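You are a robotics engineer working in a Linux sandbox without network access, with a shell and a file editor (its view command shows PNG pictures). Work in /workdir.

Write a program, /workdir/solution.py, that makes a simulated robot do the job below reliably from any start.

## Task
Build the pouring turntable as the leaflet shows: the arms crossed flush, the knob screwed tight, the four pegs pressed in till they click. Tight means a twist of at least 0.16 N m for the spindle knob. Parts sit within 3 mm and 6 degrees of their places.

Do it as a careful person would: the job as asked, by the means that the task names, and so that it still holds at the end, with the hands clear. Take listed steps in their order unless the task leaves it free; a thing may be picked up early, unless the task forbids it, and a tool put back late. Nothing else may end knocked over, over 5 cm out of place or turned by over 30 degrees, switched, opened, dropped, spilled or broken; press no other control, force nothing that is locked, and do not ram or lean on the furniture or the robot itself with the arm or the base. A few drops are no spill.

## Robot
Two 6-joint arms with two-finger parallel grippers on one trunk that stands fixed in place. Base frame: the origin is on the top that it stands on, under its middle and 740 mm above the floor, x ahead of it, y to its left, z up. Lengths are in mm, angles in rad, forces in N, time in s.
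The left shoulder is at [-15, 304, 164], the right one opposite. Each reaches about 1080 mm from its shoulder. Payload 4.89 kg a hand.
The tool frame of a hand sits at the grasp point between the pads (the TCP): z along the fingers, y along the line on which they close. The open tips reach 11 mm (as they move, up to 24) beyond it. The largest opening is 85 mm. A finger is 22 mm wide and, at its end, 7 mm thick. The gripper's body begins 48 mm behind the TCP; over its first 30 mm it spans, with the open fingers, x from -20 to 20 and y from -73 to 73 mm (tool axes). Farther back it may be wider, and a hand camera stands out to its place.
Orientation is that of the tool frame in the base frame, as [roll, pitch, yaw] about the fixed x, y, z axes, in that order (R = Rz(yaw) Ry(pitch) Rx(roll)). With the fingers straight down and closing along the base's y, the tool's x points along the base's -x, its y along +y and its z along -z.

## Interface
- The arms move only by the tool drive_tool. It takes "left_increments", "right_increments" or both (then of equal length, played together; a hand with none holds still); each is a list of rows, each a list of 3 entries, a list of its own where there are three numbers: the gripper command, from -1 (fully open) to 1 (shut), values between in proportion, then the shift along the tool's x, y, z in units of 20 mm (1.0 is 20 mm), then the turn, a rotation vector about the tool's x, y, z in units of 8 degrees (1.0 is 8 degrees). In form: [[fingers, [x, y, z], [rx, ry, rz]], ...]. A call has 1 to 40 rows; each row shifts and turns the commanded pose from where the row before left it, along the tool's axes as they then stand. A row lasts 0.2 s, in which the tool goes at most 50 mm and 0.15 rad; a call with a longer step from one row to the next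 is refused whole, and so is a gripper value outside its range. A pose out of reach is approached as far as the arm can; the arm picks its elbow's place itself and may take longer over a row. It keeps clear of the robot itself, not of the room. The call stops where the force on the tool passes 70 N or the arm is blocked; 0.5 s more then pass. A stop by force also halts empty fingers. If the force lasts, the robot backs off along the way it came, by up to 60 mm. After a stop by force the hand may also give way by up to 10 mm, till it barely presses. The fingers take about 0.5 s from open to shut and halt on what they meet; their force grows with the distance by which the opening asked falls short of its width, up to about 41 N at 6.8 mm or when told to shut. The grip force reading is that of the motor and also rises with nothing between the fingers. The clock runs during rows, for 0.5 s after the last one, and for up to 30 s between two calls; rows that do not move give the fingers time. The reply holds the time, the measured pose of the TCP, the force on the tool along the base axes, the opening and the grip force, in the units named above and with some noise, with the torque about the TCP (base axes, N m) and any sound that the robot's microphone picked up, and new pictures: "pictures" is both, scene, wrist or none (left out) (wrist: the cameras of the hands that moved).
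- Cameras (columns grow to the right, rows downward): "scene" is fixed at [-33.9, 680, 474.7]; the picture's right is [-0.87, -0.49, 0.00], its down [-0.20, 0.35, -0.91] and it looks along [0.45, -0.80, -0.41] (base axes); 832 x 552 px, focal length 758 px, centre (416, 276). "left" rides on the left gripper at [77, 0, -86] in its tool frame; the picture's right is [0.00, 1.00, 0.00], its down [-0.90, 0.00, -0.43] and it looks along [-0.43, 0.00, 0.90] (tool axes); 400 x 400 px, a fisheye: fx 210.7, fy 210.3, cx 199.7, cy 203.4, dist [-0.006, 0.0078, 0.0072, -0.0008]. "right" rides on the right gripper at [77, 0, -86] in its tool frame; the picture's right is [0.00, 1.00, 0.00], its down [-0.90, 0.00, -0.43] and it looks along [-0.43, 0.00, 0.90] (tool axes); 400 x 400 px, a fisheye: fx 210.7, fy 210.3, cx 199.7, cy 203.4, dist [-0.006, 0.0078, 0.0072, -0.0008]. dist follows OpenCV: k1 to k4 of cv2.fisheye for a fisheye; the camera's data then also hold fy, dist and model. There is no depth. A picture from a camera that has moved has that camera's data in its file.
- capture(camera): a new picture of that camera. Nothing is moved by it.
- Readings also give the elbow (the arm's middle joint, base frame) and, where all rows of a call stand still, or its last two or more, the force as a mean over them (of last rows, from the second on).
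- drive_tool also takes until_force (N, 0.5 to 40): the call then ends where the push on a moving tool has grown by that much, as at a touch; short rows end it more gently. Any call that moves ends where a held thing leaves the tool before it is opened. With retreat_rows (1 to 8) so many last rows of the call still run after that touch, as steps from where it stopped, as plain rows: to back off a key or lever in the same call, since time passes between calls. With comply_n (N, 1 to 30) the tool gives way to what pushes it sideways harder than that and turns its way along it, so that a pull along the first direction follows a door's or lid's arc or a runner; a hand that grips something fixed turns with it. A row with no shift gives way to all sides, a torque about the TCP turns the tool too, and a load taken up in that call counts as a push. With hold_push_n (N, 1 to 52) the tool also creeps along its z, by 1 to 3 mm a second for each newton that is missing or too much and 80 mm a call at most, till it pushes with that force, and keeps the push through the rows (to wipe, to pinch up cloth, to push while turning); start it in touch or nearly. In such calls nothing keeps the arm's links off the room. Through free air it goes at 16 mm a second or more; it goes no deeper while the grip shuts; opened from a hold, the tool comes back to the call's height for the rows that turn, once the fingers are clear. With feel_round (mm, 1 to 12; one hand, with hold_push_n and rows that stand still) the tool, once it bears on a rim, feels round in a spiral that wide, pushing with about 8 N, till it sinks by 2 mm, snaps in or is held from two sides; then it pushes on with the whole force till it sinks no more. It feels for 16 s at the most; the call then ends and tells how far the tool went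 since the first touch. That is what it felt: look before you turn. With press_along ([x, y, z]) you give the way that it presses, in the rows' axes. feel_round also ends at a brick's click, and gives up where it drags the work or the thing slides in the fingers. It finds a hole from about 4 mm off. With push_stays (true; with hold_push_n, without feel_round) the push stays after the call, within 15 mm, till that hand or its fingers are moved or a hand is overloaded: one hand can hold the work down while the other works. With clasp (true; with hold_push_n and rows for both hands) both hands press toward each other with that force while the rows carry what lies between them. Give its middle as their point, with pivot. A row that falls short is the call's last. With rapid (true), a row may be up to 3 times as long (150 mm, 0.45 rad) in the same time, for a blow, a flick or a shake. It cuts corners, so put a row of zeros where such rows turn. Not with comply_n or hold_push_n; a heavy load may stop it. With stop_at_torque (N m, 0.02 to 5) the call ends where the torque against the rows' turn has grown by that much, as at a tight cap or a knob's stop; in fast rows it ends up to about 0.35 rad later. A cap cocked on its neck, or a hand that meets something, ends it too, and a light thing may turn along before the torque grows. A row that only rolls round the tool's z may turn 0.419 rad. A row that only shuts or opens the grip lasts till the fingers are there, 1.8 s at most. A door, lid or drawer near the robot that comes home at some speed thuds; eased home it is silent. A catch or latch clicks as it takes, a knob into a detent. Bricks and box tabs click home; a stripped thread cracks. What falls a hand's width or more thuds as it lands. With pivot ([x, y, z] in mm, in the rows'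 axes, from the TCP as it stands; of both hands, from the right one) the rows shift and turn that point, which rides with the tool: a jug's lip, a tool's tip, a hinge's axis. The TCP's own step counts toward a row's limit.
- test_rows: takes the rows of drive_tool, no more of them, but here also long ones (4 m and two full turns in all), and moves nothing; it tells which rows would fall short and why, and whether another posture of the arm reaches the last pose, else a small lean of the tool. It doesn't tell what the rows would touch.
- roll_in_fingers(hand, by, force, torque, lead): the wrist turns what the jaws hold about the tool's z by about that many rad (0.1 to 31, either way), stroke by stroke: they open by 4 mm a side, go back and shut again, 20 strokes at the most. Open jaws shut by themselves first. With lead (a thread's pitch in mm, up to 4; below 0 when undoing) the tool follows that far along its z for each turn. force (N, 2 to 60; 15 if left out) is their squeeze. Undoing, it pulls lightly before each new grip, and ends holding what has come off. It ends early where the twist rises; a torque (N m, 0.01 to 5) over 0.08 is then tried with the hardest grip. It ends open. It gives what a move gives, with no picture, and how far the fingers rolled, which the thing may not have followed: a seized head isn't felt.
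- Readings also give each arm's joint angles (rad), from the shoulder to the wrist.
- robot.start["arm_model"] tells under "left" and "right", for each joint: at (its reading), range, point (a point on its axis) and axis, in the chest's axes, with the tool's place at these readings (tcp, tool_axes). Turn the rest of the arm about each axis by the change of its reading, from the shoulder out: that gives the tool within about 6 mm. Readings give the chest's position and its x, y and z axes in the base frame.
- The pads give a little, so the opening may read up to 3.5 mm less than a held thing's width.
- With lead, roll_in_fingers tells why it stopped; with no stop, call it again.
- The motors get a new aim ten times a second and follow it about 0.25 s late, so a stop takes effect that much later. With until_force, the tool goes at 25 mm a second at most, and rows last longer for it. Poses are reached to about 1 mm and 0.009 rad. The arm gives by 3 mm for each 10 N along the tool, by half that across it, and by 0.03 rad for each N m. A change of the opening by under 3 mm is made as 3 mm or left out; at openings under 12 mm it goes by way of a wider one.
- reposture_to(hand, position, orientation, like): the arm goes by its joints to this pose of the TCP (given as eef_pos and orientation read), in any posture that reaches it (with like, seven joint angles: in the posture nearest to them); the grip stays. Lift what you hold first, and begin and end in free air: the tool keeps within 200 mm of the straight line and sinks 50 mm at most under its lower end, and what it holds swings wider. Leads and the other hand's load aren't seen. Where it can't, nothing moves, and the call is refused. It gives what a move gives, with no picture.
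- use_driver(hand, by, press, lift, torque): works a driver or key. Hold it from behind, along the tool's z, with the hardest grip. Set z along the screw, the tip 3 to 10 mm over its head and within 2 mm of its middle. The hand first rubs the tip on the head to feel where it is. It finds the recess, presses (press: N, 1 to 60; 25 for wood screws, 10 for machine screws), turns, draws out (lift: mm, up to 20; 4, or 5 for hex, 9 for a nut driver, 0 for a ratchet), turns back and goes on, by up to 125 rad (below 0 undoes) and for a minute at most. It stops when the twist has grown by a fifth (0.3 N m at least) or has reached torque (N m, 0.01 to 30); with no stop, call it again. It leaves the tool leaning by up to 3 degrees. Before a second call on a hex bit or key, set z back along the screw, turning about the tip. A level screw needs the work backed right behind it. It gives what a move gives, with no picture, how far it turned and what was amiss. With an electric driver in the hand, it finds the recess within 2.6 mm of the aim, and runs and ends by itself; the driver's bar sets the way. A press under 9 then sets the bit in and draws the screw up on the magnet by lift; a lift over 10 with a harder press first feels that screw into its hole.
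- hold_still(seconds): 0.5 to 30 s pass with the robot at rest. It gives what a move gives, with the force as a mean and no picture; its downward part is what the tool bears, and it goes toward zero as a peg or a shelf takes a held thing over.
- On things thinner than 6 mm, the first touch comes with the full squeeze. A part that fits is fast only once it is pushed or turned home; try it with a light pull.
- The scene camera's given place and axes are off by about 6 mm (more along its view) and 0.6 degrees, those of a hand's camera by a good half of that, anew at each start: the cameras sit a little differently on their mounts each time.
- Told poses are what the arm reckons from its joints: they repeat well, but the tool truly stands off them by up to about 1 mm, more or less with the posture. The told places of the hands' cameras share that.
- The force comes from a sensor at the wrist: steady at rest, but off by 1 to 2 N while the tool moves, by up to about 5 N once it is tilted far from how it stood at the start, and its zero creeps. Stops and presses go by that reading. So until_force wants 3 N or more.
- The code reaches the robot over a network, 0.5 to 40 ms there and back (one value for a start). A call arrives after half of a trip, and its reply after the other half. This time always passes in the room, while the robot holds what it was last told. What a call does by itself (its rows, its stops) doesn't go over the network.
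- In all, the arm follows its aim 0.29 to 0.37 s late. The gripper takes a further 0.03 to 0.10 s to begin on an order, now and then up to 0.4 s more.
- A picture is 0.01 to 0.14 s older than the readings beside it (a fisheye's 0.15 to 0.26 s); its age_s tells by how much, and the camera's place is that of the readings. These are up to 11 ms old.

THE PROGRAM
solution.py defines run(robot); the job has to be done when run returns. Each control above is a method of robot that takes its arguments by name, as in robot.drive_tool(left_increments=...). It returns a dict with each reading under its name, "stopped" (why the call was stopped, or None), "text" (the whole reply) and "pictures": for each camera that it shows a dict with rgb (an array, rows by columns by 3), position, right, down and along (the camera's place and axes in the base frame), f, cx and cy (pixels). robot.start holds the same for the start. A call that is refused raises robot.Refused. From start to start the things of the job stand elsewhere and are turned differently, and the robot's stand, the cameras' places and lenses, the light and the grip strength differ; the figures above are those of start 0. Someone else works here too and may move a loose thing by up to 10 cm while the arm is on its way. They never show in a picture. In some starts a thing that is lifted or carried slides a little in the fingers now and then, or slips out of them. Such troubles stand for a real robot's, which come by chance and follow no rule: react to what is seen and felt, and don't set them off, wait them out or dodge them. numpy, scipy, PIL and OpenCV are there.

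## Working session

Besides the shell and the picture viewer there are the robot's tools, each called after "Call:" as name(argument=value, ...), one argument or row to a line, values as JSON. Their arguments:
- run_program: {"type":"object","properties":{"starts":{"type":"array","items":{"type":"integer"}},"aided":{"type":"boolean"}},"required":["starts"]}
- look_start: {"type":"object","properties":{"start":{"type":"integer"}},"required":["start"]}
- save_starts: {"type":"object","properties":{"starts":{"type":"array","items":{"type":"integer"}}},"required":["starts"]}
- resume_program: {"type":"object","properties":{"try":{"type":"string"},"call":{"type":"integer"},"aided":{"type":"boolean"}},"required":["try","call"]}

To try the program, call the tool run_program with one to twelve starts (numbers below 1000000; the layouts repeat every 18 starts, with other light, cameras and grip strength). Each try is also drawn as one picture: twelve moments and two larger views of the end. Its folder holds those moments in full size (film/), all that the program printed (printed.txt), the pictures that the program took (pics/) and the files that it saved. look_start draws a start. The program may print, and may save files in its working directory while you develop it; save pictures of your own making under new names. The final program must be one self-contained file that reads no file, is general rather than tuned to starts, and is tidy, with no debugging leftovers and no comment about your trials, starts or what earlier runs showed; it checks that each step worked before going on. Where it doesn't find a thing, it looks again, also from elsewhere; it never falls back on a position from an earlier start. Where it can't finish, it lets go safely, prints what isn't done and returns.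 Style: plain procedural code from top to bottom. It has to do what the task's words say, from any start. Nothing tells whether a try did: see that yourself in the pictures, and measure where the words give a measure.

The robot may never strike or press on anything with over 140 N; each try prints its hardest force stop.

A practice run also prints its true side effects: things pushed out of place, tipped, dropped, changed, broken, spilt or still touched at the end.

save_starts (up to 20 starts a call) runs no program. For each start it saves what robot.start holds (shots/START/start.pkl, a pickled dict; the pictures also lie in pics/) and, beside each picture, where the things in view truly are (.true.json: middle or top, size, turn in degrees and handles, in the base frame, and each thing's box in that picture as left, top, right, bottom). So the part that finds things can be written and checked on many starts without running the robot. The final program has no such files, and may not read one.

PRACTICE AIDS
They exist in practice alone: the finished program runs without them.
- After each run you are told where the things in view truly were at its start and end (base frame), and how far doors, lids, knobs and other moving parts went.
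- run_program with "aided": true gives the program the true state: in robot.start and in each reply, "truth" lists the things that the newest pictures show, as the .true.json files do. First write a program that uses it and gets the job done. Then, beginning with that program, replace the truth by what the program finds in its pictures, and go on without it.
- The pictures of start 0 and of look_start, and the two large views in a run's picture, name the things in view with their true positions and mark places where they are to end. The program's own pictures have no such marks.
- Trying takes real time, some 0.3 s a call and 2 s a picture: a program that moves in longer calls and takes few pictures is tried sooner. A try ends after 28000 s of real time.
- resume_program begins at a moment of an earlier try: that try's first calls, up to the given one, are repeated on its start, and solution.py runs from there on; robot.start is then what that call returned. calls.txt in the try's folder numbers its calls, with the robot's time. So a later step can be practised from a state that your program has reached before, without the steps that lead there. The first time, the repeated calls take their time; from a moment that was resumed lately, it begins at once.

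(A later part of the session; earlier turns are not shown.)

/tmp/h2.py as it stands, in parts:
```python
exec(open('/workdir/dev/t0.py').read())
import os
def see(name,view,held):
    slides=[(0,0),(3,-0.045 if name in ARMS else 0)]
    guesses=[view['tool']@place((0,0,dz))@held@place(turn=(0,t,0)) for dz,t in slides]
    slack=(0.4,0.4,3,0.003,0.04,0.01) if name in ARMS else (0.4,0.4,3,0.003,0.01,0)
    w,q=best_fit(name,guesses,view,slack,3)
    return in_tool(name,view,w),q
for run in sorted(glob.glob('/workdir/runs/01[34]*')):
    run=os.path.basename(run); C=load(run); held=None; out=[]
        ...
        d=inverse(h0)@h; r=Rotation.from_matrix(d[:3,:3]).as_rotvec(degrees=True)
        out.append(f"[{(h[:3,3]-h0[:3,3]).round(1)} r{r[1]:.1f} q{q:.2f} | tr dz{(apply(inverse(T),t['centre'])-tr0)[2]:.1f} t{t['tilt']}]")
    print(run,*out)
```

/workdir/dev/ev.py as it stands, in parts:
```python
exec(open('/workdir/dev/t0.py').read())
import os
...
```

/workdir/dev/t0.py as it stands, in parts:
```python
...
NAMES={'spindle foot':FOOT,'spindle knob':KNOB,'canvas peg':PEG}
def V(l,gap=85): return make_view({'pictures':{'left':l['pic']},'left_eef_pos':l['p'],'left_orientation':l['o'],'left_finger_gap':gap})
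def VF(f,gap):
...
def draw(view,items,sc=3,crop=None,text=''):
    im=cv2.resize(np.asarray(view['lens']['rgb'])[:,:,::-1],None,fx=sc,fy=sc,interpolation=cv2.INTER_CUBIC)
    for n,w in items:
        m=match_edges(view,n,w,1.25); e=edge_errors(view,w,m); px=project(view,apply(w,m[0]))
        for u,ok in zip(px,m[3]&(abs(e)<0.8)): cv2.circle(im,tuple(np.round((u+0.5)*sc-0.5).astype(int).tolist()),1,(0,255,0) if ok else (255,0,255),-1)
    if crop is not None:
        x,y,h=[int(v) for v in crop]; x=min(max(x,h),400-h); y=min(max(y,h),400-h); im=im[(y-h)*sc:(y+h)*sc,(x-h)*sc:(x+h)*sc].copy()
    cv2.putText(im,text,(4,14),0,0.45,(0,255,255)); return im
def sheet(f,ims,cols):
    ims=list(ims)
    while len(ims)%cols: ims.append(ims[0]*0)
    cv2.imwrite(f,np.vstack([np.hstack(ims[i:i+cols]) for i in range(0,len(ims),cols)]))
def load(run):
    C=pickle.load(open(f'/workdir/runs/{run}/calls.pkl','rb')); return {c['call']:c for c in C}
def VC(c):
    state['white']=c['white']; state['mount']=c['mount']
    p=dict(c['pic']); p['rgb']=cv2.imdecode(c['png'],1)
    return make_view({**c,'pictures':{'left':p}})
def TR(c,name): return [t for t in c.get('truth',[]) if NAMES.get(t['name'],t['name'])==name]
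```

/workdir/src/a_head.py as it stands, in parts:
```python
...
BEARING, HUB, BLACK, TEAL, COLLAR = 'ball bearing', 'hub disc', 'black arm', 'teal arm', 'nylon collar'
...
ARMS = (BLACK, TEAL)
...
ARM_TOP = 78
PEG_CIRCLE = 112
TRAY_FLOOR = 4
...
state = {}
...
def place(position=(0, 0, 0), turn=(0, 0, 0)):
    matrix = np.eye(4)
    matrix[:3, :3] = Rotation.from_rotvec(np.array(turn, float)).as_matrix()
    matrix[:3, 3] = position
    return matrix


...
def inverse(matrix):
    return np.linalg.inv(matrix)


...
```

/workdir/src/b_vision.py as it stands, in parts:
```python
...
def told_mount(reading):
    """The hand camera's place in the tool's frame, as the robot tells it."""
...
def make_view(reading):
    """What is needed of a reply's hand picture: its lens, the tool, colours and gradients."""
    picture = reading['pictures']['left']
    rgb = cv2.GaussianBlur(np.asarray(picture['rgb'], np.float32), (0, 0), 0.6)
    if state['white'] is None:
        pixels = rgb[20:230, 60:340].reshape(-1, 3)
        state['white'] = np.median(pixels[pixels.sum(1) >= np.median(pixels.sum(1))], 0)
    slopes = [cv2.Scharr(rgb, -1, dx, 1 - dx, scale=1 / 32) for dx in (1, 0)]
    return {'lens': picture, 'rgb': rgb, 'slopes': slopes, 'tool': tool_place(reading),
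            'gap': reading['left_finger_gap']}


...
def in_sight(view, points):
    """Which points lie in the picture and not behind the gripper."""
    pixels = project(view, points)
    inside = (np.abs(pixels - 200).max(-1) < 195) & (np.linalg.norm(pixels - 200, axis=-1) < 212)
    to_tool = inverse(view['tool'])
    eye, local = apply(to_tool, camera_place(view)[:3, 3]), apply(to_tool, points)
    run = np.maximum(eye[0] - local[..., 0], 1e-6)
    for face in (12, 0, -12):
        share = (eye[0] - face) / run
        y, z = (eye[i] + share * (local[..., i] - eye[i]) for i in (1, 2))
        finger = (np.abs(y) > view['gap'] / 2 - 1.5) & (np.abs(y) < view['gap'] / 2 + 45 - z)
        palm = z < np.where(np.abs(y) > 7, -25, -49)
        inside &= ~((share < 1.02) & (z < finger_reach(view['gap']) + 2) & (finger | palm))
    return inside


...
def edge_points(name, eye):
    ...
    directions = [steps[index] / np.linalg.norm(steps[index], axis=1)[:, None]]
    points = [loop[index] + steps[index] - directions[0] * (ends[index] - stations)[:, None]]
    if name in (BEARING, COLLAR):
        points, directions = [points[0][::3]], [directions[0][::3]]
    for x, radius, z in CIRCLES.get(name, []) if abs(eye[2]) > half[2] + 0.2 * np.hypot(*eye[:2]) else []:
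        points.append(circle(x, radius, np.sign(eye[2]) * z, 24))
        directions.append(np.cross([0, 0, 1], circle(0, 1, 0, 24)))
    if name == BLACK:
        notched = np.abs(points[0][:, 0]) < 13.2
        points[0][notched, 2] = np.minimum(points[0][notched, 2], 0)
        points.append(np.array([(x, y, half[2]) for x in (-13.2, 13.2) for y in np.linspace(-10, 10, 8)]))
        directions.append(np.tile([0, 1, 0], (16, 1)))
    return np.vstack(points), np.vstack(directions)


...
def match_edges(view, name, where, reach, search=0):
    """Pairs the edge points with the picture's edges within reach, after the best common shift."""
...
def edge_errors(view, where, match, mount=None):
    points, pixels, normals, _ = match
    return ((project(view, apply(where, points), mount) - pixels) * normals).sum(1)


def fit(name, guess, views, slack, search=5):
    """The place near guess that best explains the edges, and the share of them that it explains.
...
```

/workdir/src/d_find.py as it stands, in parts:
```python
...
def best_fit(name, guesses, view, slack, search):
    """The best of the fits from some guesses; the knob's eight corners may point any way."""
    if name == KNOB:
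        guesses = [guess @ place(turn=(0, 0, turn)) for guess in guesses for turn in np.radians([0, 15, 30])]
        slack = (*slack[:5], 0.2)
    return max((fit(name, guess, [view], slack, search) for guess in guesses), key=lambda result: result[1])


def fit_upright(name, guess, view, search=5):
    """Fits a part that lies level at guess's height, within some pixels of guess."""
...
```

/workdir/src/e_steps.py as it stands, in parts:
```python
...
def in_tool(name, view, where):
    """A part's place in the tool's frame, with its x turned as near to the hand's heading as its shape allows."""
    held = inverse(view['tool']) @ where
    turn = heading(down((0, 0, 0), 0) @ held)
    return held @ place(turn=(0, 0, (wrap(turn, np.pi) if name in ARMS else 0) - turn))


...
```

```bash
cd /workdir && grep -n -A6 "def camera_place" runs/014_start19/solution.py runs/013_start18/solution.py; python3 - <<'E'
import pickle
for r in ('013_start18','014_start19'):
    C=pickle.load(open(f'/workdir/runs/{r}/calls.pkl','rb')); print(C[30]['mount'])
E
```

```text
runs/014_start19/solution.py:119:def camera_place(view, mount=None):
runs/014_start19/solution.py-120-    return view['tool'] @ (state['mount'] if mount is None else mount)
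runs/014_start19/solution.py-121-
runs/014_start19/solution.py-122-
runs/014_start19/solution.py-123-def project(view, points, mount=None):
runs/014_start19/solution.py-124-    local = apply(inverse(camera_place(view, mount)), points)
runs/014_start19/solution.py-125-    lens = view['lens']
--
runs/013_start18/solution.py:112:def camera_place(view, mount=None):
runs/013_start18/solution.py-113-    mount = state['mount'] if mount is None else mount
runs/013_start18/solution.py-114-    return view['told'] @ place(mount[:3], mount[3:])
runs/013_start18/solution.py-115-
runs/013_start18/solution.py-116-
runs/013_start18/solution.py-117-def project(view, points, mount=None):
runs/013_start18/solution.py-118-    local = apply(inverse(camera_place(view, mount)), points)
[-2.15314555e+00 -8.67502719e-01  1.66966330e+00 -5.45231947e-03
  1.95990625e-04 -7.07540602e-03]
[[-1.21643212e-03 -9.05247189e-01 -4.24883568e-01  7.98690251e+01]
 [ 9.99995992e-01 -2.18738488e-03  1.79742600e-03 -2.67394627e-01]
 [-2.55649873e-03 -4.24879679e-01  9.05246222e-01 -8.59504854e+01]
 [ 0.00000000e+00  0.00000000e+00  0.00000000e+00  1.00000000e+00]]
```

```bash
cd /workdir && python3 - <<'E'
p='dev/t0.py'; s=open(p).read()
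s=s.replace("""    p=dict(c['pic']); p['rgb']""","""    if np.shape(c['mount'])==(6,): state['mount']=told_mount({**c,'pictures':{'left':c['pic']}})@place(c['mount'][:3],c['mount'][3:])
    p=dict(c['pic']); p['rgb']""")
open(p,'w').write(s)
E
python3 /tmp/h2.py 'black arm' 'teal arm'
```

```text
013_start18 
  black arm #71: [[ 0.5 -0.  -0.9] r0.0 q0.89 | tr dz0.0 t1] [[0.5 0.2 0.1] r-0.4 q0.85 | tr dz-0.6 t0] [[ 0.5  0.1 -0.2] r-0.3 q0.86 | tr dz-0.5 t1] 
  teal arm #84: [[-0.2  0.1  1.1] r-0.8 q0.98 | tr dz0.0 t0] [[-0.3  0.9 -0.3] r-0.4 q0.89 | tr dz-0.1 t0] [[-0.2  0.7 -0.4] r-0.4 q0.95 | tr dz0.0 t0] [[-0.3  0.9 -0.4] r-0.3 q0.89 | tr dz-0.0 t0] [[-0.3  1.2 -0.3] r-0.3 q0.95 | tr dz-0.4 t0] [[-0.1  0.9 -0.3] r-0.2 q0.89 | tr dz-0.4 t1] [[-0.1  1.  -0.3] r-0.2 q0.95 | tr dz-0.2 t0] [[-0.1  0.8 -0.3] r-0.2 q0.88 | tr dz-0.0 t0] [[-0.3  1.  -0.5] r-0.2 q0.93 | tr dz0.2 t0] [[-0.2  0.7 -0.9] r0.7 q0.87 | tr dz-1.1 t1] [[-0.2  1.  -1. ] r0.7 q0.91 | tr dz-0.9 t1] [[ 0.1  0.1 -0.9] r1.0 q0.96 | tr dz-1.1 t1]
013_start22 
  black arm #51: [[ 0.2 -0.  -0.2] r-0.2 q0.90 | tr dz0.0 t0] [[-0.1 -0.1 -0.3] r-0.1 q0.82 | tr dz0.3 t0] [[ 0.   0.1 -0.3] r-0.1 q0.80 | tr dz0.3 t0] 
  teal arm #64: [[-0.2 -0.1  1.5] r-1.1 q0.88 | tr dz0.0 t0] [[-0.1  1.   0.8] r-0.7 q0.89 | tr dz-0.2 t0] [[-0.3  1.2  0.6] r-0.5 q0.91 | tr dz-0.2 t0] [[-0.4  1.   0.3] r-0.4 q0.87 | tr dz0.1 t0] [[-0.4  1.1  0.4] r-0.4 q0.90 | tr dz-0.1 t0]
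013_start28 
  black arm #49: [[ 0.2 -0.  -0.5] r-0.0 q0.94 | tr dz0.0 t0] [[ 0.3 -0.1  0.3] r-0.4 q0.89 | tr dz0.1 t0] [[ 0.3 -0.1 -0.1] r-0.4 q0.83 | tr dz0.0 t0] 
  teal arm #64: [[-0.2  0.   0.1] r-2.5 q0.95 | tr dz0.0 t0] [[-0.2  1.  -0.1] r-0.3 q0.86 | tr dz-0.0 t1] [[-0.1  1.   0.1] r-0.4 q0.91 | tr dz0.3 t0] [[0.  0.9 0.3] r-0.5 q0.85 | tr dz0.5 t0] [[-0.2  0.9 -0.2] r-0.4 q0.86 | tr dz-0.6 t0] [[-0.1  0.7  0.3] r-0.5 q0.84 | tr dz0.7 t0] [[-0.   1.1  0.5] r-0.3 q0.94 | tr dz0.4 t0] [[-0.2  1.1  0.2] r-0.3 q0.86 | tr dz-0.0 t0] [[-0.1  1.   0.5] r-0.3 q0.88 | tr dz-0.0 t0] [[0.1 0.8 0.2] r-0.4 q0.87 | tr dz0.2 t1] [[0.  0.8 0.2] r-0.2 q0.89 | tr dz-0.2 t1] [[-0.1  0.1 -0.4] r0.0 q1.00 | tr dz-0.2 t0]
014_start19 
  black arm #49: [[ 0.2  0.  -0.3] r0.0 q0.88 | tr dz0.0 t0] [[ 0.2 -0.1 -0. ] r-0.2 q0.85 | tr dz-0.2 t0] [[ 0.2 -0.1 -0. ] r-0.2 q0.81 | tr dz-0.2 t0] 
  teal arm #63: [[-0.2 -0.   1.2] r-0.7 q0.90 | tr dz0.0 t0] [[-0.2  0.   0.2] r-0.2 q0.90 | tr dz-0.2 t0] [[-0.2 -0.   0.2] r-0.1 q0.90 | tr dz-0.1 t0]
014_start20
014_start21 
  black arm #47: [[ 0.5  0.1 -1.1] r-0.1 q0.87 | tr dz0.0 t0] 
  black arm #56: [[ 0.4  0.  -0.8] r-0.1 q0.82 | tr dz0.0 t0] [[ 0.3  0.  -0.3] r-0.4 q0.82 | tr dz-0.0 t0] [[ 0.2  0.  -0.2] r-0.4 q0.76 | tr dz0.4 t0] [[ 0.3 -0.  -0.2] r-0.4 q0.82 | tr dz0.3 t0] [[ 0.3 -0.  -0.2] r-0.4 q0.81 | tr dz0.0 t0] 
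  teal arm #76: [[-0.2  0.1  0.1] r-2.8 q0.94 | tr dz0.0 t0] [[-0.   0.1  3.9] r-3.9 q0.92 | tr dz3.9 t3] [[-0.1  0.   3.8] r-3.9 q0.91 | tr dz4.2 t4] [[-0.1  0.   3.6] r-3.3 q0.91 | tr dz3.7 t3] [[-0.1  0.   3.4] r-3.2 q0.94 | tr dz3.2 t3]
014_start23 
  black arm #52: [[ 0.3  0.  -0.5] r-0.2 q0.90 | tr dz0.0 t0] [[0.1 0.2 2.4] r-2.7 q0.82 | tr dz2.0 t2] [[-0.   0.1  2.5] r-2.7 q0.79 | tr dz3.0 t2] [[0.1 0.2 2.5] r-2.6 q0.80 | tr dz2.7 t2] [[-0.1  0.2  2.5] r-2.5 q0.79 | tr dz2.2 t2] [[0.1 0.2 2.5] r-2.7 q0.81 | tr dz3.0 t3] [[-0.1  0.1  2.7] r-2.7 q0.74 | tr dz2.0 t2] [[0.1 0.2 2.5] r-2.6 q0.83 | tr dz3.0 t2] [[-0.1  0.1  2.6] r-2.5 q0.78 | tr dz2.0 t3] [[0.1 0.2 2.4] r-2.4 q0.83 | tr dz2.3 t2] [[0.  0.2 2.4] r-2.4 q0.78 | tr dz2.3 t2] 
  teal arm #96: [[-0.3  0.1  1.5] r-1.0 q0.90 | tr dz0.0 t0] [[-0.2  0.2  0.4] r-0.3 q0.89 | tr dz0.1 t0] [[-0.1  0.2  0.4] r-0.4 q0.94 | tr dz0.0 t0]
014_start24 
  black arm #73: [[-0.1  0.  -0.1] r0.2 q0.88 | tr dz0.0 t0] [[-0.  -0.   0.1] r0.1 q0.84 | tr dz0.2 t0] [[-0.  -0.   0.2] r0.1 q0.83 | tr dz-0.5 t0] [[-0.   0.  -3.6] r7.8 q0.63 | tr dz-3.2 t9] [[-0.2  0.1 -3.1] r9.3 q0.96 | tr dz-3.1 t9] [[ 0.2 -1.4  5.3] r2.0 q0.20 | tr dz-5.2 t18] [[ 0.2 -1.   4.5] r8.2 q0.34 | tr dz-5.4 t17] [[ 0.2 -1.7  4. ] r5.7 q0.15 | tr dz-6.6 t22] [[ 0.2 -1.7  3.9] r5.8 q0.16 | tr dz-6.3 t22] [[ 0.3 -1.4 -1.7] r4.4 q0.11 | tr dz-7.3 t25] [[ 0.2 -1.3 -1.8] r5.5 q0.11 | tr dz-7.4 t25] [[ 0.  0. -0.] r0.0 q0.00 | tr dz-7.8 t30]
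014_start25 
  black arm #47: [[ 0.4  0.  -0.8] r-2.5 q0.87 | tr dz0.0 t0] [[ 0.1 -0.  -0.1] r-2.8 q0.81 | tr dz-0.3 t0] [[ 0.1 -0.  -0.1] r-3.0 q0.79 | tr dz-0.1 t0] 
  teal arm #60: [[-0.3  0.1  0.3] r-2.7 q0.88 | tr dz0.0 t0] [[0.1 0.2 0.2] r-0.2 q0.89 | tr dz0.3 t0] [[-0.2  0.1  0.2] r-0.1 q0.96 | tr dz0.0 t0]
014_start26 
  black arm #47: [[ 0.3 -0.  -0.6] r0.0 q0.88 | tr dz0.0 t0] [[ 0.1 -0.  -0.3] r-0.1 q0.80 | tr dz-0.4 t0] [[ 0.1 -0.1 -0.2] r-0.2 q0.78 | tr dz0.0 t0] 
  teal arm #60: [[-0.1  0.  -0. ] r-2.5 q0.92 | tr dz0.0 t0] [[0.1 0.1 0.4] r-0.4 q0.87 | tr dz0.1 t0] [[-0.2  0.1  0.2] r-0.2 q0.99 | tr dz0.4 t1] [[-0.1  0.1  0.1] r-0.0 q0.92 | tr dz0.2 t0] [[-0.   0.1  0.1] r-0.0 q0.97 | tr dz0.2 t1]
014_start27 
  black arm #52: [[ 0.3  0.  -0.7] r-0.1 q0.85 | tr dz0.0 t0] [[0.2 0.  0.1] r-0.3 q0.87 | tr dz-0.1 t0] [[ 0.1 -0.   0.3] r-0.4 q0.85 | tr dz0.2 t0] 
  teal arm #68: [[-0.3  0.1  1.2] r-1.0 q0.93 | tr dz0.0 t0] [[-0.3  0.2  0.2] r-0.3 q0.89 | tr dz0.2 t0] [[0.  0.2 0.3] r-0.4 q0.92 | tr dz-0.3 t0]
014_start29 
  black arm #56: [[ 0.3  0.  -0.4] r0.0 q0.88 | tr dz0.0 t0] [[ 0.  -0.1  2.3] r-2.4 q0.75 | tr dz2.7 t2] [[-0.  -0.1  2.3] r-2.4 q0.76 | tr dz2.8 t2] 
  teal arm #72: [[-0.3 -0.1  1.8] r-1.1 q0.85 | tr dz0.0 t0] [[-0.2 -0.2  2.8] r-2.6 q0.85 | tr dz2.7 t3] [[ 0.  -0.2  2.9] r-2.7 q0.95 | tr dz2.3 t2]
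014_start30 
  black arm #60: [[ 0.4  0.  -0.9] r0.0 q0.88 | tr dz0.0 t0] [[ 0.3  0.  -0.3] r-0.1 q0.84 | tr dz-0.2 t0] [[ 0.2  0.  -0.2] r-0.2 q0.83 | tr dz-0.2 t0] 
  teal arm #73: [[-0.3  0.1  1.1] r-0.7 q0.93 | tr dz0.0 t0] [[-0.1  0.2  0.5] r-0.3 q0.92 | tr dz0.7 t0] [[-0.1  0.1  0.3] r-0.3 q0.95 | tr dz-0.0 t0]
014_start31 
  black arm #62: [[ 0.3 -0.  -0.6] r0.2 q0.85 | tr dz0.0 t0] [[ 0.3 -0.1  3.4] r-2.9 q0.83 | tr dz3.3 t3] [[ 0.2 -0.1  3.6] r-3.0 q0.83 | tr dz3.2 t3] [[ 0.2 -0.1  3.5] r-3.0 q0.86 | tr dz3.7 t3] [[ 0.2 -0.1  3.6] r-2.9 q0.79 | tr dz3.9 t3] [[ 0.2 -0.1  3.5] r-3.0 q0.85 | tr dz3.4 t3] [[ 0.2 -0.1  3.5] r-2.9 q0.78 | tr dz3.3 t2] [[ 0.2 -0.1  3.5] r-2.9 q0.85 | tr dz3.0 t3] [[ 0.2 -0.1  3.5] r-2.9 q0.79 | tr dz3.7 t3] [[ 0.3 -0.1  3.5] r-2.9 q0.87 | tr dz3.6 t3] [[ 0.2 -0.   3.5] r-2.8 q0.78 | tr dz3.7 t3] [[ 0.2 -0.1  3.3] r-2.6 q0.90 | tr dz3.8 t2]
014_start32
```

```bash
cd /workdir && python3 - <<'E'
s=open('/tmp/h2.py').read()
a=s.index('def see'); b=s.index('for run in')
s=s[:a]+'''def see(name,view,held):
    slides=[(0,0),(2,-2),(4,-4),(-1.5,3),(-3,6)]
    guesses=[view['tool']@place((0,0,dz))@held@place(turn=(0,np.radians(t)*(name in ARMS),0)) for dz,t in slides]
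    slack=(0.4,0.4,1.2,0.003,0.015,0.01) if name in ARMS else (0.4,0.4,1.2,0.003,0.01,0)
    w,q=best_fit(name,guesses,view,slack,0)
    return in_tool(name,view,w),q
'''+s[b:]
s=s.replace("""out.append(f"[{(h[:3,3]-h0[:3,3]).round(1)} r""","""out.append(f"[{(h[0,3]-h0[0,3]):.1f} {(h[2,3]-h0[2,3]):.1f} r""").replace("01[34]*","014*")
open('/tmp/h2.py','w').write(s)
E
time python3 /tmp/h2.py 'black arm' 'teal arm' | cut -c1-330
```

```text
014_start19 
  black arm #49: [0.2 -0.3 r0.0 q0.88 | tr dz0.0 t0] [0.2 -0.0 r-0.2 q0.83 | tr dz-0.2 t0] [0.1 0.3 r-0.4 q0.82 | tr dz-0.2 t0] 
  teal arm #63: [-0.1 1.0 r-0.6 q0.92 | tr dz0.0 t0] [-0.2 0.2 r-0.2 q0.90 | tr dz-0.2 t0] [-0.2 0.5 r-0.3 q0.93 | tr dz-0.1 t0]
014_start20
014_start21 
  black arm #47: [0.5 -1.0 r-0.1 q0.87 | tr dz0.0 t0] 
  black arm #56: [0.2 -0.4 r-0.3 q0.84 | tr dz0.0 t0] [-0.1 0.7 r-3.0 q0.84 | tr dz-0.0 t0] [0.0 0.4 r-0.7 q0.81 | tr dz0.4 t0] [-0.1 0.7 r-3.1 q0.87 | tr dz0.3 t0] [-0.2 0.8 r-3.0 q0.82 | tr dz0.0 t0] 
  teal arm #76: [-0.3 1.2 r-1.0 q0.98 | tr dz0.0 t0] [-0.1 3.7 r-3.8 q0.94 | tr dz3.9 t3] [-0.2 3.9 r-3.9 q0.92 | tr dz4.2 t4] [-0.1 3.7 r-3.4 q0.91 | tr dz3.7 t3] [-0.2 3.6 r-3.3 q0.95 | tr dz3.2 t3]
014_start23 
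  black arm #52: [0.3 -0.5 r-0.1 q0.90 | tr dz0.0 t0] [0.1 2.8 r-2.9 q0.86 | tr dz2.0 t2] [-0.1 2.8 r-2.9 q0.80 | tr dz3.0 t2] [0.0 2.9 r-2.9 q0.83 | tr dz2.7 t2] [-0.1 2.8 r-2.8 q0.77 | tr dz2.2 t2] [0.1 2.9 r-2.9 q0.84 | tr dz3.0 t3] [-0.2 3.0 r-2.8 q0.77 | tr dz2.0 t2] [0.0 3.0 r-2.8 q0.83 | tr dz3.0 t2] [-0.2 2.9 r-2.8 q0.80
  teal arm #96: [-0.2 1.3 r-0.9 q0.90 | tr dz0.0 t0] [-0.1 0.3 r-0.3 q0.90 | tr dz0.1 t0] [-0.1 0.4 r-0.3 q0.95 | tr dz0.0 t0]
014_start24 
  black arm #73: [-0.0 -0.2 r0.2 q0.88 | tr dz0.0 t0] [0.0 0.1 r0.1 q0.84 | tr dz0.2 t0] [-0.0 0.2 r0.1 q0.82 | tr dz-0.5 t0] [-0.1 -3.6 r7.6 q0.62 | tr dz-3.2 t9] [-0.0 -3.4 r7.7 q0.67 | tr dz-3.1 t9] [-0.4 -5.0 r6.4 q0.21 | tr dz-5.2 t18] [-0.6 -4.7 r2.8 q0.29 | tr dz-5.4 t17] [-0.6 -5.8 r6.7 q0.23 | tr dz-6.6 t22] [0.0 4.5 r-
014_start25 
  black arm #47: [0.2 -0.5 r0.1 q0.87 | tr dz0.0 t0] [-0.2 1.0 r-3.3 q0.79 | tr dz-0.3 t0] [-0.1 0.6 r-3.3 q0.80 | tr dz-0.1 t0] 
  teal arm #60: [-0.4 0.9 r-2.8 q0.89 | tr dz0.0 t0] [-0.1 0.1 r-0.1 q0.92 | tr dz0.3 t0] [-0.2 0.2 r-0.1 q0.96 | tr dz0.0 t0]
014_start26 
  black arm #47: [0.2 -0.2 r-0.2 q0.89 | tr dz0.0 t0] [0.1 -0.2 r-0.1 q0.80 | tr dz-0.4 t0] [-0.2 0.6 r-3.3 q0.81 | tr dz0.0 t0] 
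  teal arm #60: [-0.3 1.5 r-0.9 q0.87 | tr dz0.0 t0] [0.1 0.3 r-0.3 q0.87 | tr dz0.1 t0] [-0.2 0.2 r-0.2 q0.99 | tr dz0.4 t1] [-0.1 0.1 r-0.0 q0.92 | tr dz0.2 t0] [-0.0 0.0 r-0.0 q0.97 | tr dz0.2 t1]
014_start27 
  black arm #52: [0.3 -0.6 r-0.1 q0.85 | tr dz0.0 t0] [0.2 0.1 r-0.3 q0.87 | tr dz-0.1 t0] [-0.0 0.7 r-0.6 q0.85 | tr dz0.2 t0] 
  teal arm #68: [-0.2 1.0 r-0.8 q0.94 | tr dz0.0 t0] [-0.3 0.2 r-0.3 q0.89 | tr dz0.2 t0] [0.0 0.3 r-0.4 q0.93 | tr dz-0.3 t0]
014_start29 
  black arm #56: [0.2 -0.4 r0.0 q0.88 | tr dz0.0 t0] [0.2 1.8 r-2.2 q0.79 | tr dz2.7 t2] [0.2 1.9 r-2.2 q0.79 | tr dz2.8 t2] 
  teal arm #72: [-0.2 1.4 r-0.9 q0.85 | tr dz0.0 t0] [-0.1 2.7 r-2.6 q0.84 | tr dz2.7 t3] [-0.1 2.8 r-2.6 q0.95 | tr dz2.3 t2]
014_start30 
  black arm #60: [0.4 -0.8 r-0.0 q0.88 | tr dz0.0 t0] [0.2 -0.3 r-0.0 q0.83 | tr dz-0.2 t0] [-0.0 0.4 r-0.5 q0.84 | tr dz-0.2 t0] 
  teal arm #73: [-0.2 0.8 r-0.6 q0.88 | tr dz0.0 t0] [-0.1 0.4 r-0.2 q0.89 | tr dz0.7 t0] [-0.1 0.3 r-0.2 q0.95 | tr dz-0.0 t0]
014_start31 
  black arm #62: [0.1 -0.2 r-0.0 q0.85 | tr dz0.0 t0] [0.6 2.6 r-2.5 q0.87 | tr dz3.3 t3] [0.2 3.8 r-3.2 q0.83 | tr dz3.2 t3] [0.2 3.7 r-3.2 q0.87 | tr dz3.7 t3] [0.1 3.7 r-3.1 q0.82 | tr dz3.9 t3] [0.2 3.8 r-3.2 q0.89 | tr dz3.4 t3] [0.5 2.7 r-2.5 q0.80 | tr dz3.3 t2] [0.2 3.7 r-3.1 q0.87 | tr dz3.0 t3] [0.1 3.7 r-3.1 q0.83 | t
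014_start32
real	0m10.887s
user	0m10.775s
sys	0m0.062s
```

```bash
cd /workdir && time python3 /tmp/h2.py 'ball bearing' 'hub disc' 'nylon collar' knob peg | cut -c1-200 | awk '{print}' | sed 's/ r[-0-9.]* / /g; s/ | tr dz/|/g; s/ t[0-9]*\]/]/g' | tr -d '\n' | sed 's/014_/\n014_/g' | cut -c1-900
```

```text
014_start19   ball bearing #19: [0.1 -0.1 q0.92|0.0] [0.1 -0.0 q0.95|0.3] [0.0 -0.0 q0.96|0.6]   hub disc #35: [0.1 -0.2 q0.97|0.0] [0.1 -0.1 q0.91|-0.3] [0.3 -0.3 q0.95|-0.1]   nylon collar #76: [0.1 -0.1 q0.95|0.0] [0.1 -0.2 q0.91|0.0] [0.2 -0.3 q0.91|0.0]   knob #90: [0.2 -0.3 q0.92|0.0] [-0.1 0.2 q0.91|1.0] [-0.1 0.2 q0.95|0.6]   peg #107: [0.1 -0.4 q1.00|0.0] [-0.3 -0.3 q0.25|0.2]   peg #134: [0.5 -0.7 q0.92|0.0] [0.2 -0.0 q0.92|-0.0]   peg #161: [0.1 -0.1 q0.86|0.0] [0.2 -0.1 q0.86|-0.3]   peg #189: [0.1 -0.1 q0.86|0.0] [-0.1 0.1 q0.86|0.4]
014_start20   ball bearing #19: [0.1 -0.2 q0.95|0.0] [-0.1 0.3 q0.90|-0.7] [0.1 0.0 q0.90|-0.1] [-0.0 3.4 q0.92|3.0] [-0.0 3.4 q0.94|3.
014_start21   ball bearing #19: [0.1 -0.2 q0.92|0.0] [0.3 -0.3 q0.94|0.2] [0.1 -0.1 q0.94|-0.1]   hub disc #32: [0.1 -0.2 q0.97|0.0] [0.3 -0.2 q0.87|0.0] [0.3 -0.2 q0.94|0.5]   nylon collar #105: [-0.1 0.1 q0.90|0.0] [0.0 -0.2 q0.82|0.8] [-0.1 0.0 q0.84|0.0]   knob #118: [-0.1 0.2 q0.87|0.0] [-0.1 0.3 q0.87|0.4] [-0.1 0.3 q0.90|0.1]   peg #135: [-0.1 0.6 q1.00|0.0] [0.0 -0.0 q0.00|-0.5]   peg #163: [-0.1 0.4 q1.00|0.0] [0.0 -0.0 q0.00|1.5]   peg #190: [0.1 -0.1 q1.00|0.0] [0.2 -0.0 q0.92|-0.8]   peg #217: [0.0 -0.0 q1.00|0.0] [-0.1 0.1 q0.92|-0.0]
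014_start23   ball bearing #19: [0.2 -0.3 q0.92|0.0] [0.2 -0.2 q0.91|-0.4] [0.2 -0.2 q0.93|0.3]   hub disc #32: [0.3 -0.5 q0.94|0.0] [0.4 -0.5 q0.90|-0.7] [0.6 -0.7 q0.88|-0.2] [0.6 -0.6 q0.92|-1.0] [0.6 -0.6 q0.87|-1.0 t0  nylon collar #109: [-0.2 0.2 q0.89|0.0] [0.1 -0.2 q0.89|-0.2] [0.2 -0.2 q0.91|0.2]   knob #125: [0.2 -0.2 q0.81|0.0] [-0.2 0.3 q0.87|0.1] [-0.0 0.0 q0.87|-0.0]   peg #142: [0.2 -1.0 q1.00|0.0] [-0.0 -0.0 q0.00|-0.9]   peg #167: [0.2 -1.0 q1.00|0.0] [0.0 0.0 q0.00|-0.4]   peg #194: [-0.2 0.3 q0.96|0.0] [0.4 -0.2 q0.86|-0.7]   peg #222: [0.3 -0.5 q0.89|0.0] [0.4 3.1 q0.94|3.7]
014_start24   ball bearing #19: [0.1 -0.1 q0.94|0.0] [0.1 3.6 q0.94|3.1] [0.3 3.3 q0.96|2.7] [0.2 3.3 q0.93|2.8] [0.3 3.0 q0.97|2.5]  hub disc #54: [0.3 -0.4 q0.99|0.0] [0.4 -0.4 q0.93|-0.2] [0.3 -0.3 q0.99|0.4] [0.6 -0.7 q0.92|0.4] [0.5 -0.6 q0.96|-0.3]
014_start25   ball bearing #19: [0.2 -0.3 q0.95|0.0] [0.1 -0.1 q0.92|0.1] [-0.1 0.1 q0.91|0.5]   hub disc #33: [-0.1 0.1 q0.93|0.0] [0.0 0.1 q0.90|0.0] [-0.0 0.1 q0.93|0.3]   nylon collar #76: [-0.0 0.1 q0.85|0.0] [0.1 -0.1 q0.87|0.1] [-0.0 0.1 q0.85|0.2]   knob #90: [-0.2 0.4 q0.89|0.0] [-0.2 0.3 q0.93|0.2] [-0.1 0.2 q0.86|0.4]   peg #107: [0.1 -0.9 q1.00|0.0] [0.8 2.2 q0.27|-0.8]   peg #132: [0.6 -0.9 q0.76|0.0] [0.2 -0.4 q0.86|-0.4]   peg #159: [0.3 -0.4 q0.93|0.0] [0.2 -0.1 q0.89|-0.0]   peg #185: [0.2 -0.5 q0.82|0.0] [-0.1 0.1 q0.86|0.7]
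014_start26   ball bearing #19: [0.1 -0.1 q0.94|0.0] [0.0 -0.0 q0.93|0.3] [0.0 -0.0 q0.93|-0.1]   hub disc #33: [0.1 -0.1 q0.97|0.0] [-0.1 0.1 q0.92|0.1] [0.2 -0.2 q0.92|0.2]   nylon collar #92: [-0.5 0.7 q0.90|0.0] [-0.1 0.2 q0.93|0.7] [-0.2 0.3 q0.88|0.5]   knob #105: [-0.4 0.6 q0.94|0.0] [-0.3 0.5 q0.81|0.6] [-0.1 0.3 q0.94|1.0]   peg #122: [0.1 -0.3 q1.00|0.0] [-0.0 -0.0 q0.00|0.1]   peg #149: [0.1 -0.2 q0.92|0.0] [-0.2 0.3 q0.92|0.6]   peg #174: [0.1 -0.2 q0.96|0.0] [0.4 -0.4 q0.92|-0.3]   peg #201: [0.3 -0.5 q0.83|0.0] [0.1 0.0 q0.92|0.3]
014_start27   ball bearing #19: [0.0 -0.1 q0.95|0.0] [0.3 -0.3 q0.86|-0.3] [0.1 -0.1 q0.93|-0.2]   hub disc #35: [0.2 -0.3 q0.97|0.0] [0.3 -0.3 q0.96|0.0] [0.3 -0.3 q0.96|-0.4]   nylon collar #84: [-0.4 0.5 q0.88|0.0] [0.1 -0.2 q0.86|-0.1] [-0.1 0.1 q0.86|-0.6]   knob #100: [-0.1 0.1 q0.93|0.0] [-0.0 0.0 q0.82|0.2] [0.0 -0.1 q0.88|0.3]   peg #117: [0.2 -0.8 q1.00|0.0] [-0.2 2.4 q0.34|-0.4]   peg #143: [0.3 -1.2 q1.00|0.0] [0.5 -1.2 q0.25|-0.0]   peg #171: [-0.1 0.2 q0.89|0.0] [0.4 -0.3 q0.81|0.4]   peg #198: [0.2 -0.4 q0.92|0.0] [0.0 -0.0 q0.82|-0.1]
014_start29   ball bearing #29: [0.1 -0.2 q0.92|0.0] [0.1 -0.1 q0.86|-0.2] [0.1 -0.2 q0.87|-0.2]   hub disc #42: [0.1 -0.1 q0.95|0.0] [0.1 -0.1 q0.92|0.4] [0.2 -0.1 q0.90|-0.1]   nylon collar #88: [-0.1 0.0 q0.82|0.0] [0.0 -0.1 q0.88|-0.4] [-0.2 0.2 q0.88|-0.3]   knob #104: [0.1 -0.2 q0.89|0.0] [-0.2 0.3 q0.88|0.4] [-0.1 0.1 q0.89|0.2]   peg #121: [0.1 -0.5 q1.00|0.0] [0.6 -1.0 q0.34|-0.4]   peg #149: [0.2 -0.2 q0.92|0.0] [0.1 -0.2 q0.95|-0.4]   peg #176: [0.4 -0.5 q0.96|0.0] [0.5 1.0 q0.88|1.1]   peg #204: [0.2 -0.2 q0.96|0.0] [0.2 -0.3 q0.91|-0.3]
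014_start30   ball bearing #29: [0.1 -0.2 q0.93|0.0] [0.1 -0.1 q0.92|0.2] [0.2 -0.1 q0.94|0.2]   hub disc #43: [0.3 -0.4 q0.96|0.0] [0.5 -0.6 q0.93|-0.5] [0.5 -0.6 q0.94|0.2]   nylon collar #91: [0.0 0.0 q0.85|0.0] [0.1 0.0 q0.84|0.5] [-0.0 0.2 q0.84|0.0]   knob #107: [0.1 -0.1 q0.75|0.0] [-0.1 0.2 q0.77|0.6] [-0.0 0.2 q0.85|0.0]   peg #124: [0.2 -0.9 q1.00|0.0] [-0.1 0.6 q0.39|-0.2]   peg #150: [-0.2 0.3 q0.96|0.0] [-0.0 0.2 q0.88|-0.2]   peg #178: [-0.1 0.2 q0.97|0.0] [0.6 1.3 q0.83|2.1]   peg #205: [0.3 -0.4 q0.88|0.0] [0.0 0.2 q0.96|0.5]
014_start31   ball bearing #29: [0.1 -0.1 q0.95|0.0] [0.2 -0.1 q0.89|0.4] [0.2 0.0 q0.94|0.3]   hub disc #43: [0.1 -0.1 q0.97|0.0] [0.4 -0.4 q0.93|0.1] [0.5 -0.5 q0.89|0.4] [0.5 -0.6 q0.91|-0.3] [0.5 -0.5 q0.91|0.5]
014_start32   ball bearing #19: [0.1 -0.2 q0.91|0.0] [0.3 -0.5 q0.83|-0.3] [0.3 -0.5 q0.88|0.5]   hub disc #32: [0.4 -0.7 q0.97|0.0] [0.5 -0.7 q0.93|-0.3] [0.6 -0.9 q0.96|-0.5]
real	0m18.294s
user	0m18.146s
sys	0m0.125s
```

```bash
cd /workdir && cat > /tmp/h3.py <<'E'
exec(open('/workdir/dev/t0.py').read())
ims=[]
for run,k0,k in (('014_start25',47,49),('014_start26',47,50)):
    C=load(run); c=C[k0]; v=VC(c); t=TR(c,BLACK)[0]
    held=in_tool(BLACK,v,fit_upright(BLACK,place(t['centre'],(0,0,np.radians(t['yaw']))),v,3)[0])
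    c=C[k]; v=VC(c)
    for dz,t in ((0,0),(2,-2),(4,-4)):
        g=v['tool']@place((0,0,dz))@held@place(turn=(0,np.radians(t),0))
        w,q=fit(BLACK,g,[v],(0.4,0.4,1.2,0.003,0.015,0.01),0)
        h=in_tool(BLACK,v,w); d=inverse(held)@h
        im=draw(v,[(BLACK,w)],sc=5,text=''); im=im[160*5:350*5,155*5:245*5].copy()
        cv2.putText(im,f"{h[2,3]-held[2,3]:.1f} r{Rotation.from_matrix(d[:3,:3]).as_rotvec(degrees=True)[1]:.1f} q{q:.2f}",(5,20),0,0.7,(0,255,255))
        ims.append(np.clip(im*1.6,0,255).astype(np.uint8))
sheet('/tmp/a.png',ims[:3],3)
E
python3 /tmp/h3.py
```

```text
(no output)
```

View /tmp/a.png

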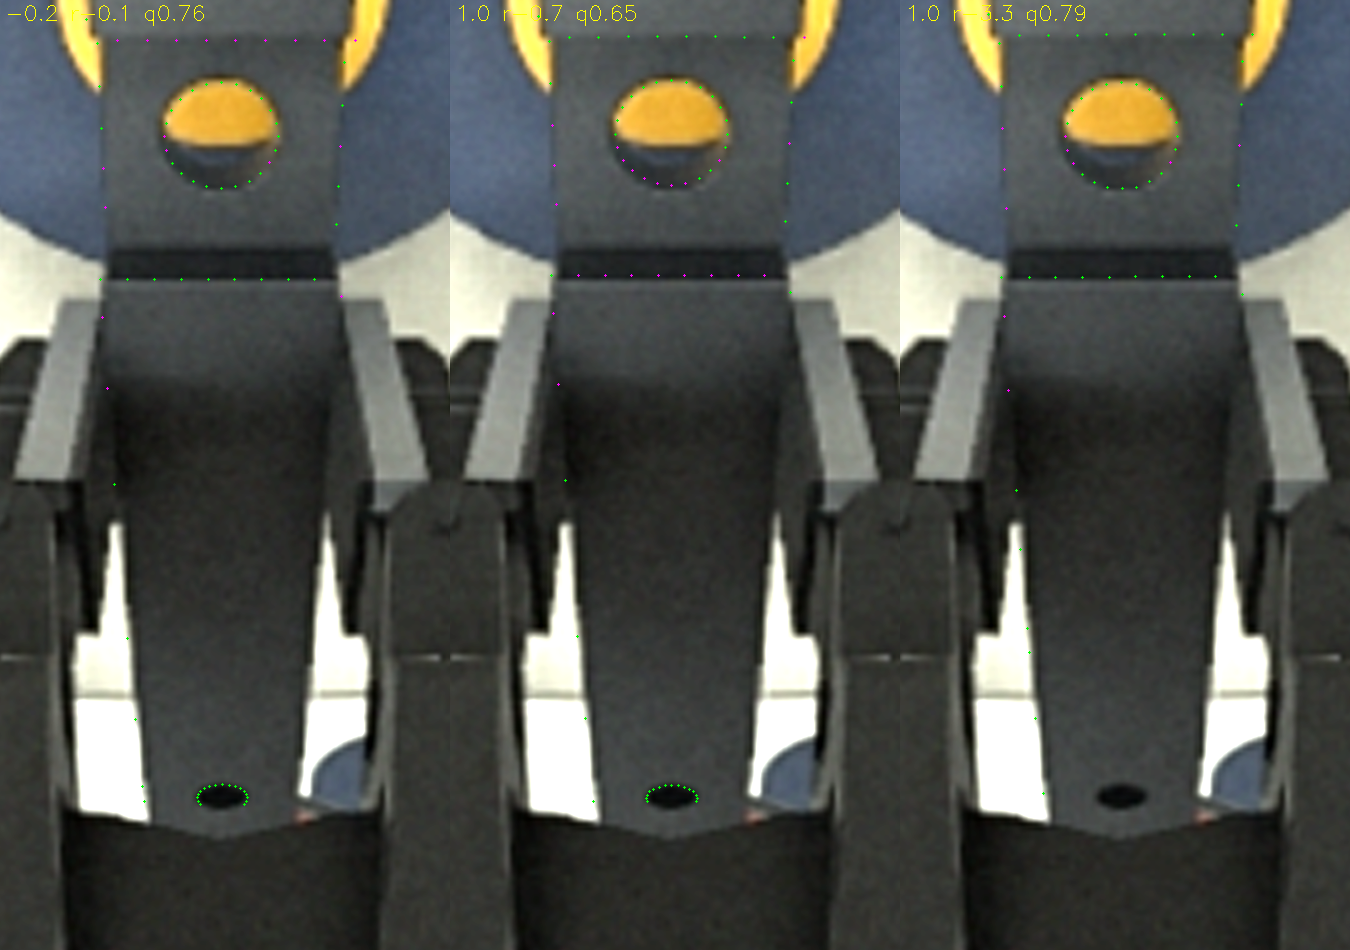

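```bash
cd /workdir && sed -i 's/np.abs(y) > 7, -25, -49)/np.abs(y) > 7, -25, -53)/' src/b_vision.py && cat > /tmp/h4.py <<'E'
exec(open('/workdir/dev/t0.py').read())
import os
for run in sorted(glob.glob('/workdir/runs/014*')):
    run=os.path.basename(run); C=load(run)
    for k,c in C.items():
        if 'png' in c and c['todo'] and c['todo'][0]==BLACK and abs(c['left_finger_gap']-26)<2 and c['left_eef_pos'][2]<40:
            v=VC(c); t=TR(c,BLACK)[0]; w,q=fit_upright(BLACK,place(t['centre'],(0,0,np.radians(t['yaw']))),v,3)
            w=v['tool']@in_tool(BLACK,v,w)
            m=match_edges(v,BLACK,w,1.25); e=edge_errors(v,w,m); P=m[0]
            sg=np.sign(m[2][:,1]); out=[]
            for sel in (abs(P[:,0]-13.2)<0.01,abs(P[:,0]+13.2)<0.01,(abs(P[:,0])<7)&(abs(P[:,1])<4)&(P[:,0]>0),(abs(P[:,0])<7)&(abs(P[:,1])<4)&(P[:,0]<0),(abs(P[:,0])>112)&(abs(P[:,1])<3),(abs(P[:,0])>105)&(abs(P[:,0])<112)&(abs(P[:,1])<3)):
                s=sel&m[3]; out.append(f'{np.mean(-e[s]*sg[s]):.2f}({s.sum()})' if s.any() else '-')
            print(run,k,f'{q:.2f}',*out); break
E
python3 /tmp/h4.py
```

```text
014_start19 49 0.83 0.01(8) - -0.01(5) -0.24(5) 0.03(8) 0.38(7)
014_start21 47 0.78 0.12(8) - -0.31(5) -0.36(5) 0.37(7) 0.95(7)
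014_start23 52 0.84 0.04(8) -1.21(6) -0.02(5) -0.13(5) 0.48(8) 0.63(7)
014_start24 73 0.87 0.28(8) -0.55(8) 0.10(5) 0.16(5) -0.61(7) 0.15(14)
014_start25 47 0.84 -0.04(8) - 0.12(5) -0.38(5) -0.07(7) 0.25(7)
014_start26 47 0.84 0.11(8) -1.27(6) 0.10(5) -0.19(5) 0.02(7) 0.35(7)
014_start27 52 0.81 -0.02(8) -1.19(8) -0.01(5) 0.00(5) 0.31(8) 0.75(7)
014_start29 56 0.87 0.01(8) 0.06(2) -0.35(5) -0.50(5) 0.16(8) 0.32(7)
014_start30 60 0.81 0.27(8) -0.99(5) -0.03(5) -0.39(5) 0.16(8) 0.80(7)
014_start31 62 0.83 0.16(8) -1.22(4) -0.07(5) -0.18(5) -0.21(8) 0.39(7)
```

```bash
cd /workdir && sed -i 's/np.abs(points\[0\]\[:, 0\]) < 13.2/np.abs(points[0][:, 0]) < NOTCH \/ 2/; s/for x in (-13.2, 13.2) for y/for x in (-NOTCH \/ 2, NOTCH \/ 2) for y/' src/b_vision.py && sed -i 's/^PEG_CIRCLE = 112/PEG_CIRCLE = 112\nNOTCH = 26.9/' src/a_head.py && python3 /tmp/h2.py 'black arm' 'teal arm' | cut -c1-230
```

```text
014_start19 
  black arm #49: [0.1 -0.0 r-0.3 q0.90 | tr dz0.0 t0] [0.2 0.1 r-0.2 q0.87 | tr dz-0.2 t0] [-0.0 0.4 r-0.4 q0.86 | tr dz-0.2 t0] 
  teal arm #63: [-0.1 1.0 r-0.6 q0.92 | tr dz0.0 t0] [-0.2 0.2 r-0.2 q0.90 | tr dz-0.2 t0] [-0.2 0.5 r-0.3 q0.93 | tr dz-0.1 t0]
014_start20
014_start21 
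  black arm #47: [0.4 -0.8 r-0.0 q0.87 | tr dz0.0 t0] 
  black arm #56: [0.3 -0.6 r0.0 q0.90 | tr dz0.0 t0] [0.0 0.3 r-0.5 q0.84 | tr dz-0.0 t0] [-0.1 0.4 r-0.5 q0.84 | tr dz0.4 t0] [0.0 0.4 r-0.5 q0.84 | tr dz0.3 t0] [-0.0 0.4 r-0.5 q0.82 | tr dz0.0 t0] 
  teal arm #76: [-0.2 1.2 r-0.9 q0.91 | tr dz0.0 t0] [-0.1 3.7 r-3.6 q0.93 | tr dz3.9 t3] [-0.2 4.0 r-3.8 q0.91 | tr dz4.2 t4] [-0.1 3.8 r-3.3 q0.90 | tr dz3.7 t3] [-0.1 3.7 r-3.2 q0.94 | tr dz3.2 t3]
014_start23 
  black arm #52: [0.2 -0.5 r-0.2 q0.93 | tr dz0.0 t0] [-0.0 2.8 r-2.8 q0.89 | tr dz2.0 t2] [0.0 2.5 r-2.7 q0.86 | tr dz3.0 t2] [0.1 2.5 r-2.6 q0.84 | tr dz2.7 t2] [0.1 2.5 r-2.5 q0.84 | tr dz2.2 t2] [0.1 2.5 r-2.6 q0.84 | tr dz3.0
  teal arm #96: [-0.2 1.3 r-0.9 q0.90 | tr dz0.0 t0] [-0.1 0.3 r-0.3 q0.90 | tr dz0.1 t0] [-0.1 0.4 r-0.3 q0.95 | tr dz0.0 t0]
014_start24 
  black arm #73: [0.1 -0.2 r-0.0 q0.84 | tr dz0.0 t0] [-0.0 0.2 r0.1 q0.78 | tr dz0.2 t0] [-0.0 0.2 r-0.2 q0.79 | tr dz-0.5 t0] [-0.3 -3.3 r6.5 q0.47 | tr dz-3.2 t9] [-0.2 -4.6 r7.2 q0.60 | tr dz-3.1 t9] [-0.3 -4.9 r5.9 q0.21 | tr
014_start25 
  black arm #47: [0.1 -0.0 r-0.2 q0.89 | tr dz0.0 t0] [0.2 -0.2 r-0.1 q0.80 | tr dz-0.3 t0] [0.1 -0.0 r-0.1 q0.76 | tr dz-0.1 t0] 
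  teal arm #60: [-0.3 0.8 r-3.0 q0.80 | tr dz0.0 t0] [-0.1 0.1 r-0.1 q0.84 | tr dz0.3 t0] [-0.2 0.2 r-0.1 q0.86 | tr dz0.0 t0]
014_start26 
  black arm #47: [0.1 -0.1 r-0.2 q0.91 | tr dz0.0 t0] [-0.0 0.4 r-0.4 q0.83 | tr dz-0.4 t0] [-0.1 0.4 r-0.5 q0.82 | tr dz0.0 t0] 
  teal arm #60: [-0.2 1.1 r-0.6 q0.83 | tr dz0.0 t0] [0.1 0.3 r-0.3 q0.82 | tr dz0.1 t0] [-0.2 0.2 r-0.2 q0.93 | tr dz0.4 t1] [-0.1 0.1 r0.0 q0.86 | tr dz0.2 t0] [-0.0 0.1 r0.0 q0.91 | tr dz0.2 t1]
014_start27 
  black arm #52: [0.3 -0.6 r-0.1 q0.90 | tr dz0.0 t0] [-0.1 0.6 r-0.5 q0.87 | tr dz-0.1 t0] [-0.2 0.7 r-0.5 q0.87 | tr dz0.2 t0] 
  teal arm #68: [-0.2 1.0 r-0.8 q0.94 | tr dz0.0 t0] [-0.3 0.2 r-0.3 q0.89 | tr dz0.2 t0] [0.0 0.3 r-0.4 q0.93 | tr dz-0.3 t0]
014_start29 
  black arm #56: [0.3 -0.4 r-0.1 q0.86 | tr dz0.0 t0] [0.1 2.6 r-2.7 q0.81 | tr dz2.7 t2] [0.2 1.9 r-2.3 q0.76 | tr dz2.8 t2] 
  teal arm #72: [-0.2 1.4 r-0.9 q0.85 | tr dz0.0 t0] [-0.1 2.7 r-2.6 q0.84 | tr dz2.7 t3] [-0.1 2.8 r-2.6 q0.95 | tr dz2.3 t2]
014_start30 
  black arm #60: [0.3 -0.7 r-0.0 q0.91 | tr dz0.0 t0] [0.2 -0.2 r-0.1 q0.84 | tr dz-0.2 t0] [0.1 -0.1 r-0.2 q0.85 | tr dz-0.2 t0] 
  teal arm #73: [-0.2 0.8 r-0.6 q0.88 | tr dz0.0 t0] [-0.1 0.4 r-0.2 q0.89 | tr dz0.7 t0] [-0.1 0.3 r-0.2 q0.95 | tr dz-0.0 t0]
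014_start31 
  black arm #62: [0.2 -0.5 r0.1 q0.90 | tr dz0.0 t0] [0.3 3.3 r-2.8 q0.88 | tr dz3.3 t3] [0.0 3.9 r-3.1 q0.87 | tr dz3.2 t3] [0.1 3.8 r-3.1 q0.88 | tr dz3.7 t3] [0.0 3.8 r-3.1 q0.86 | tr dz3.9 t3] [0.5 2.8 r-2.5 q0.90 | tr dz3.4 t
014_start32
```

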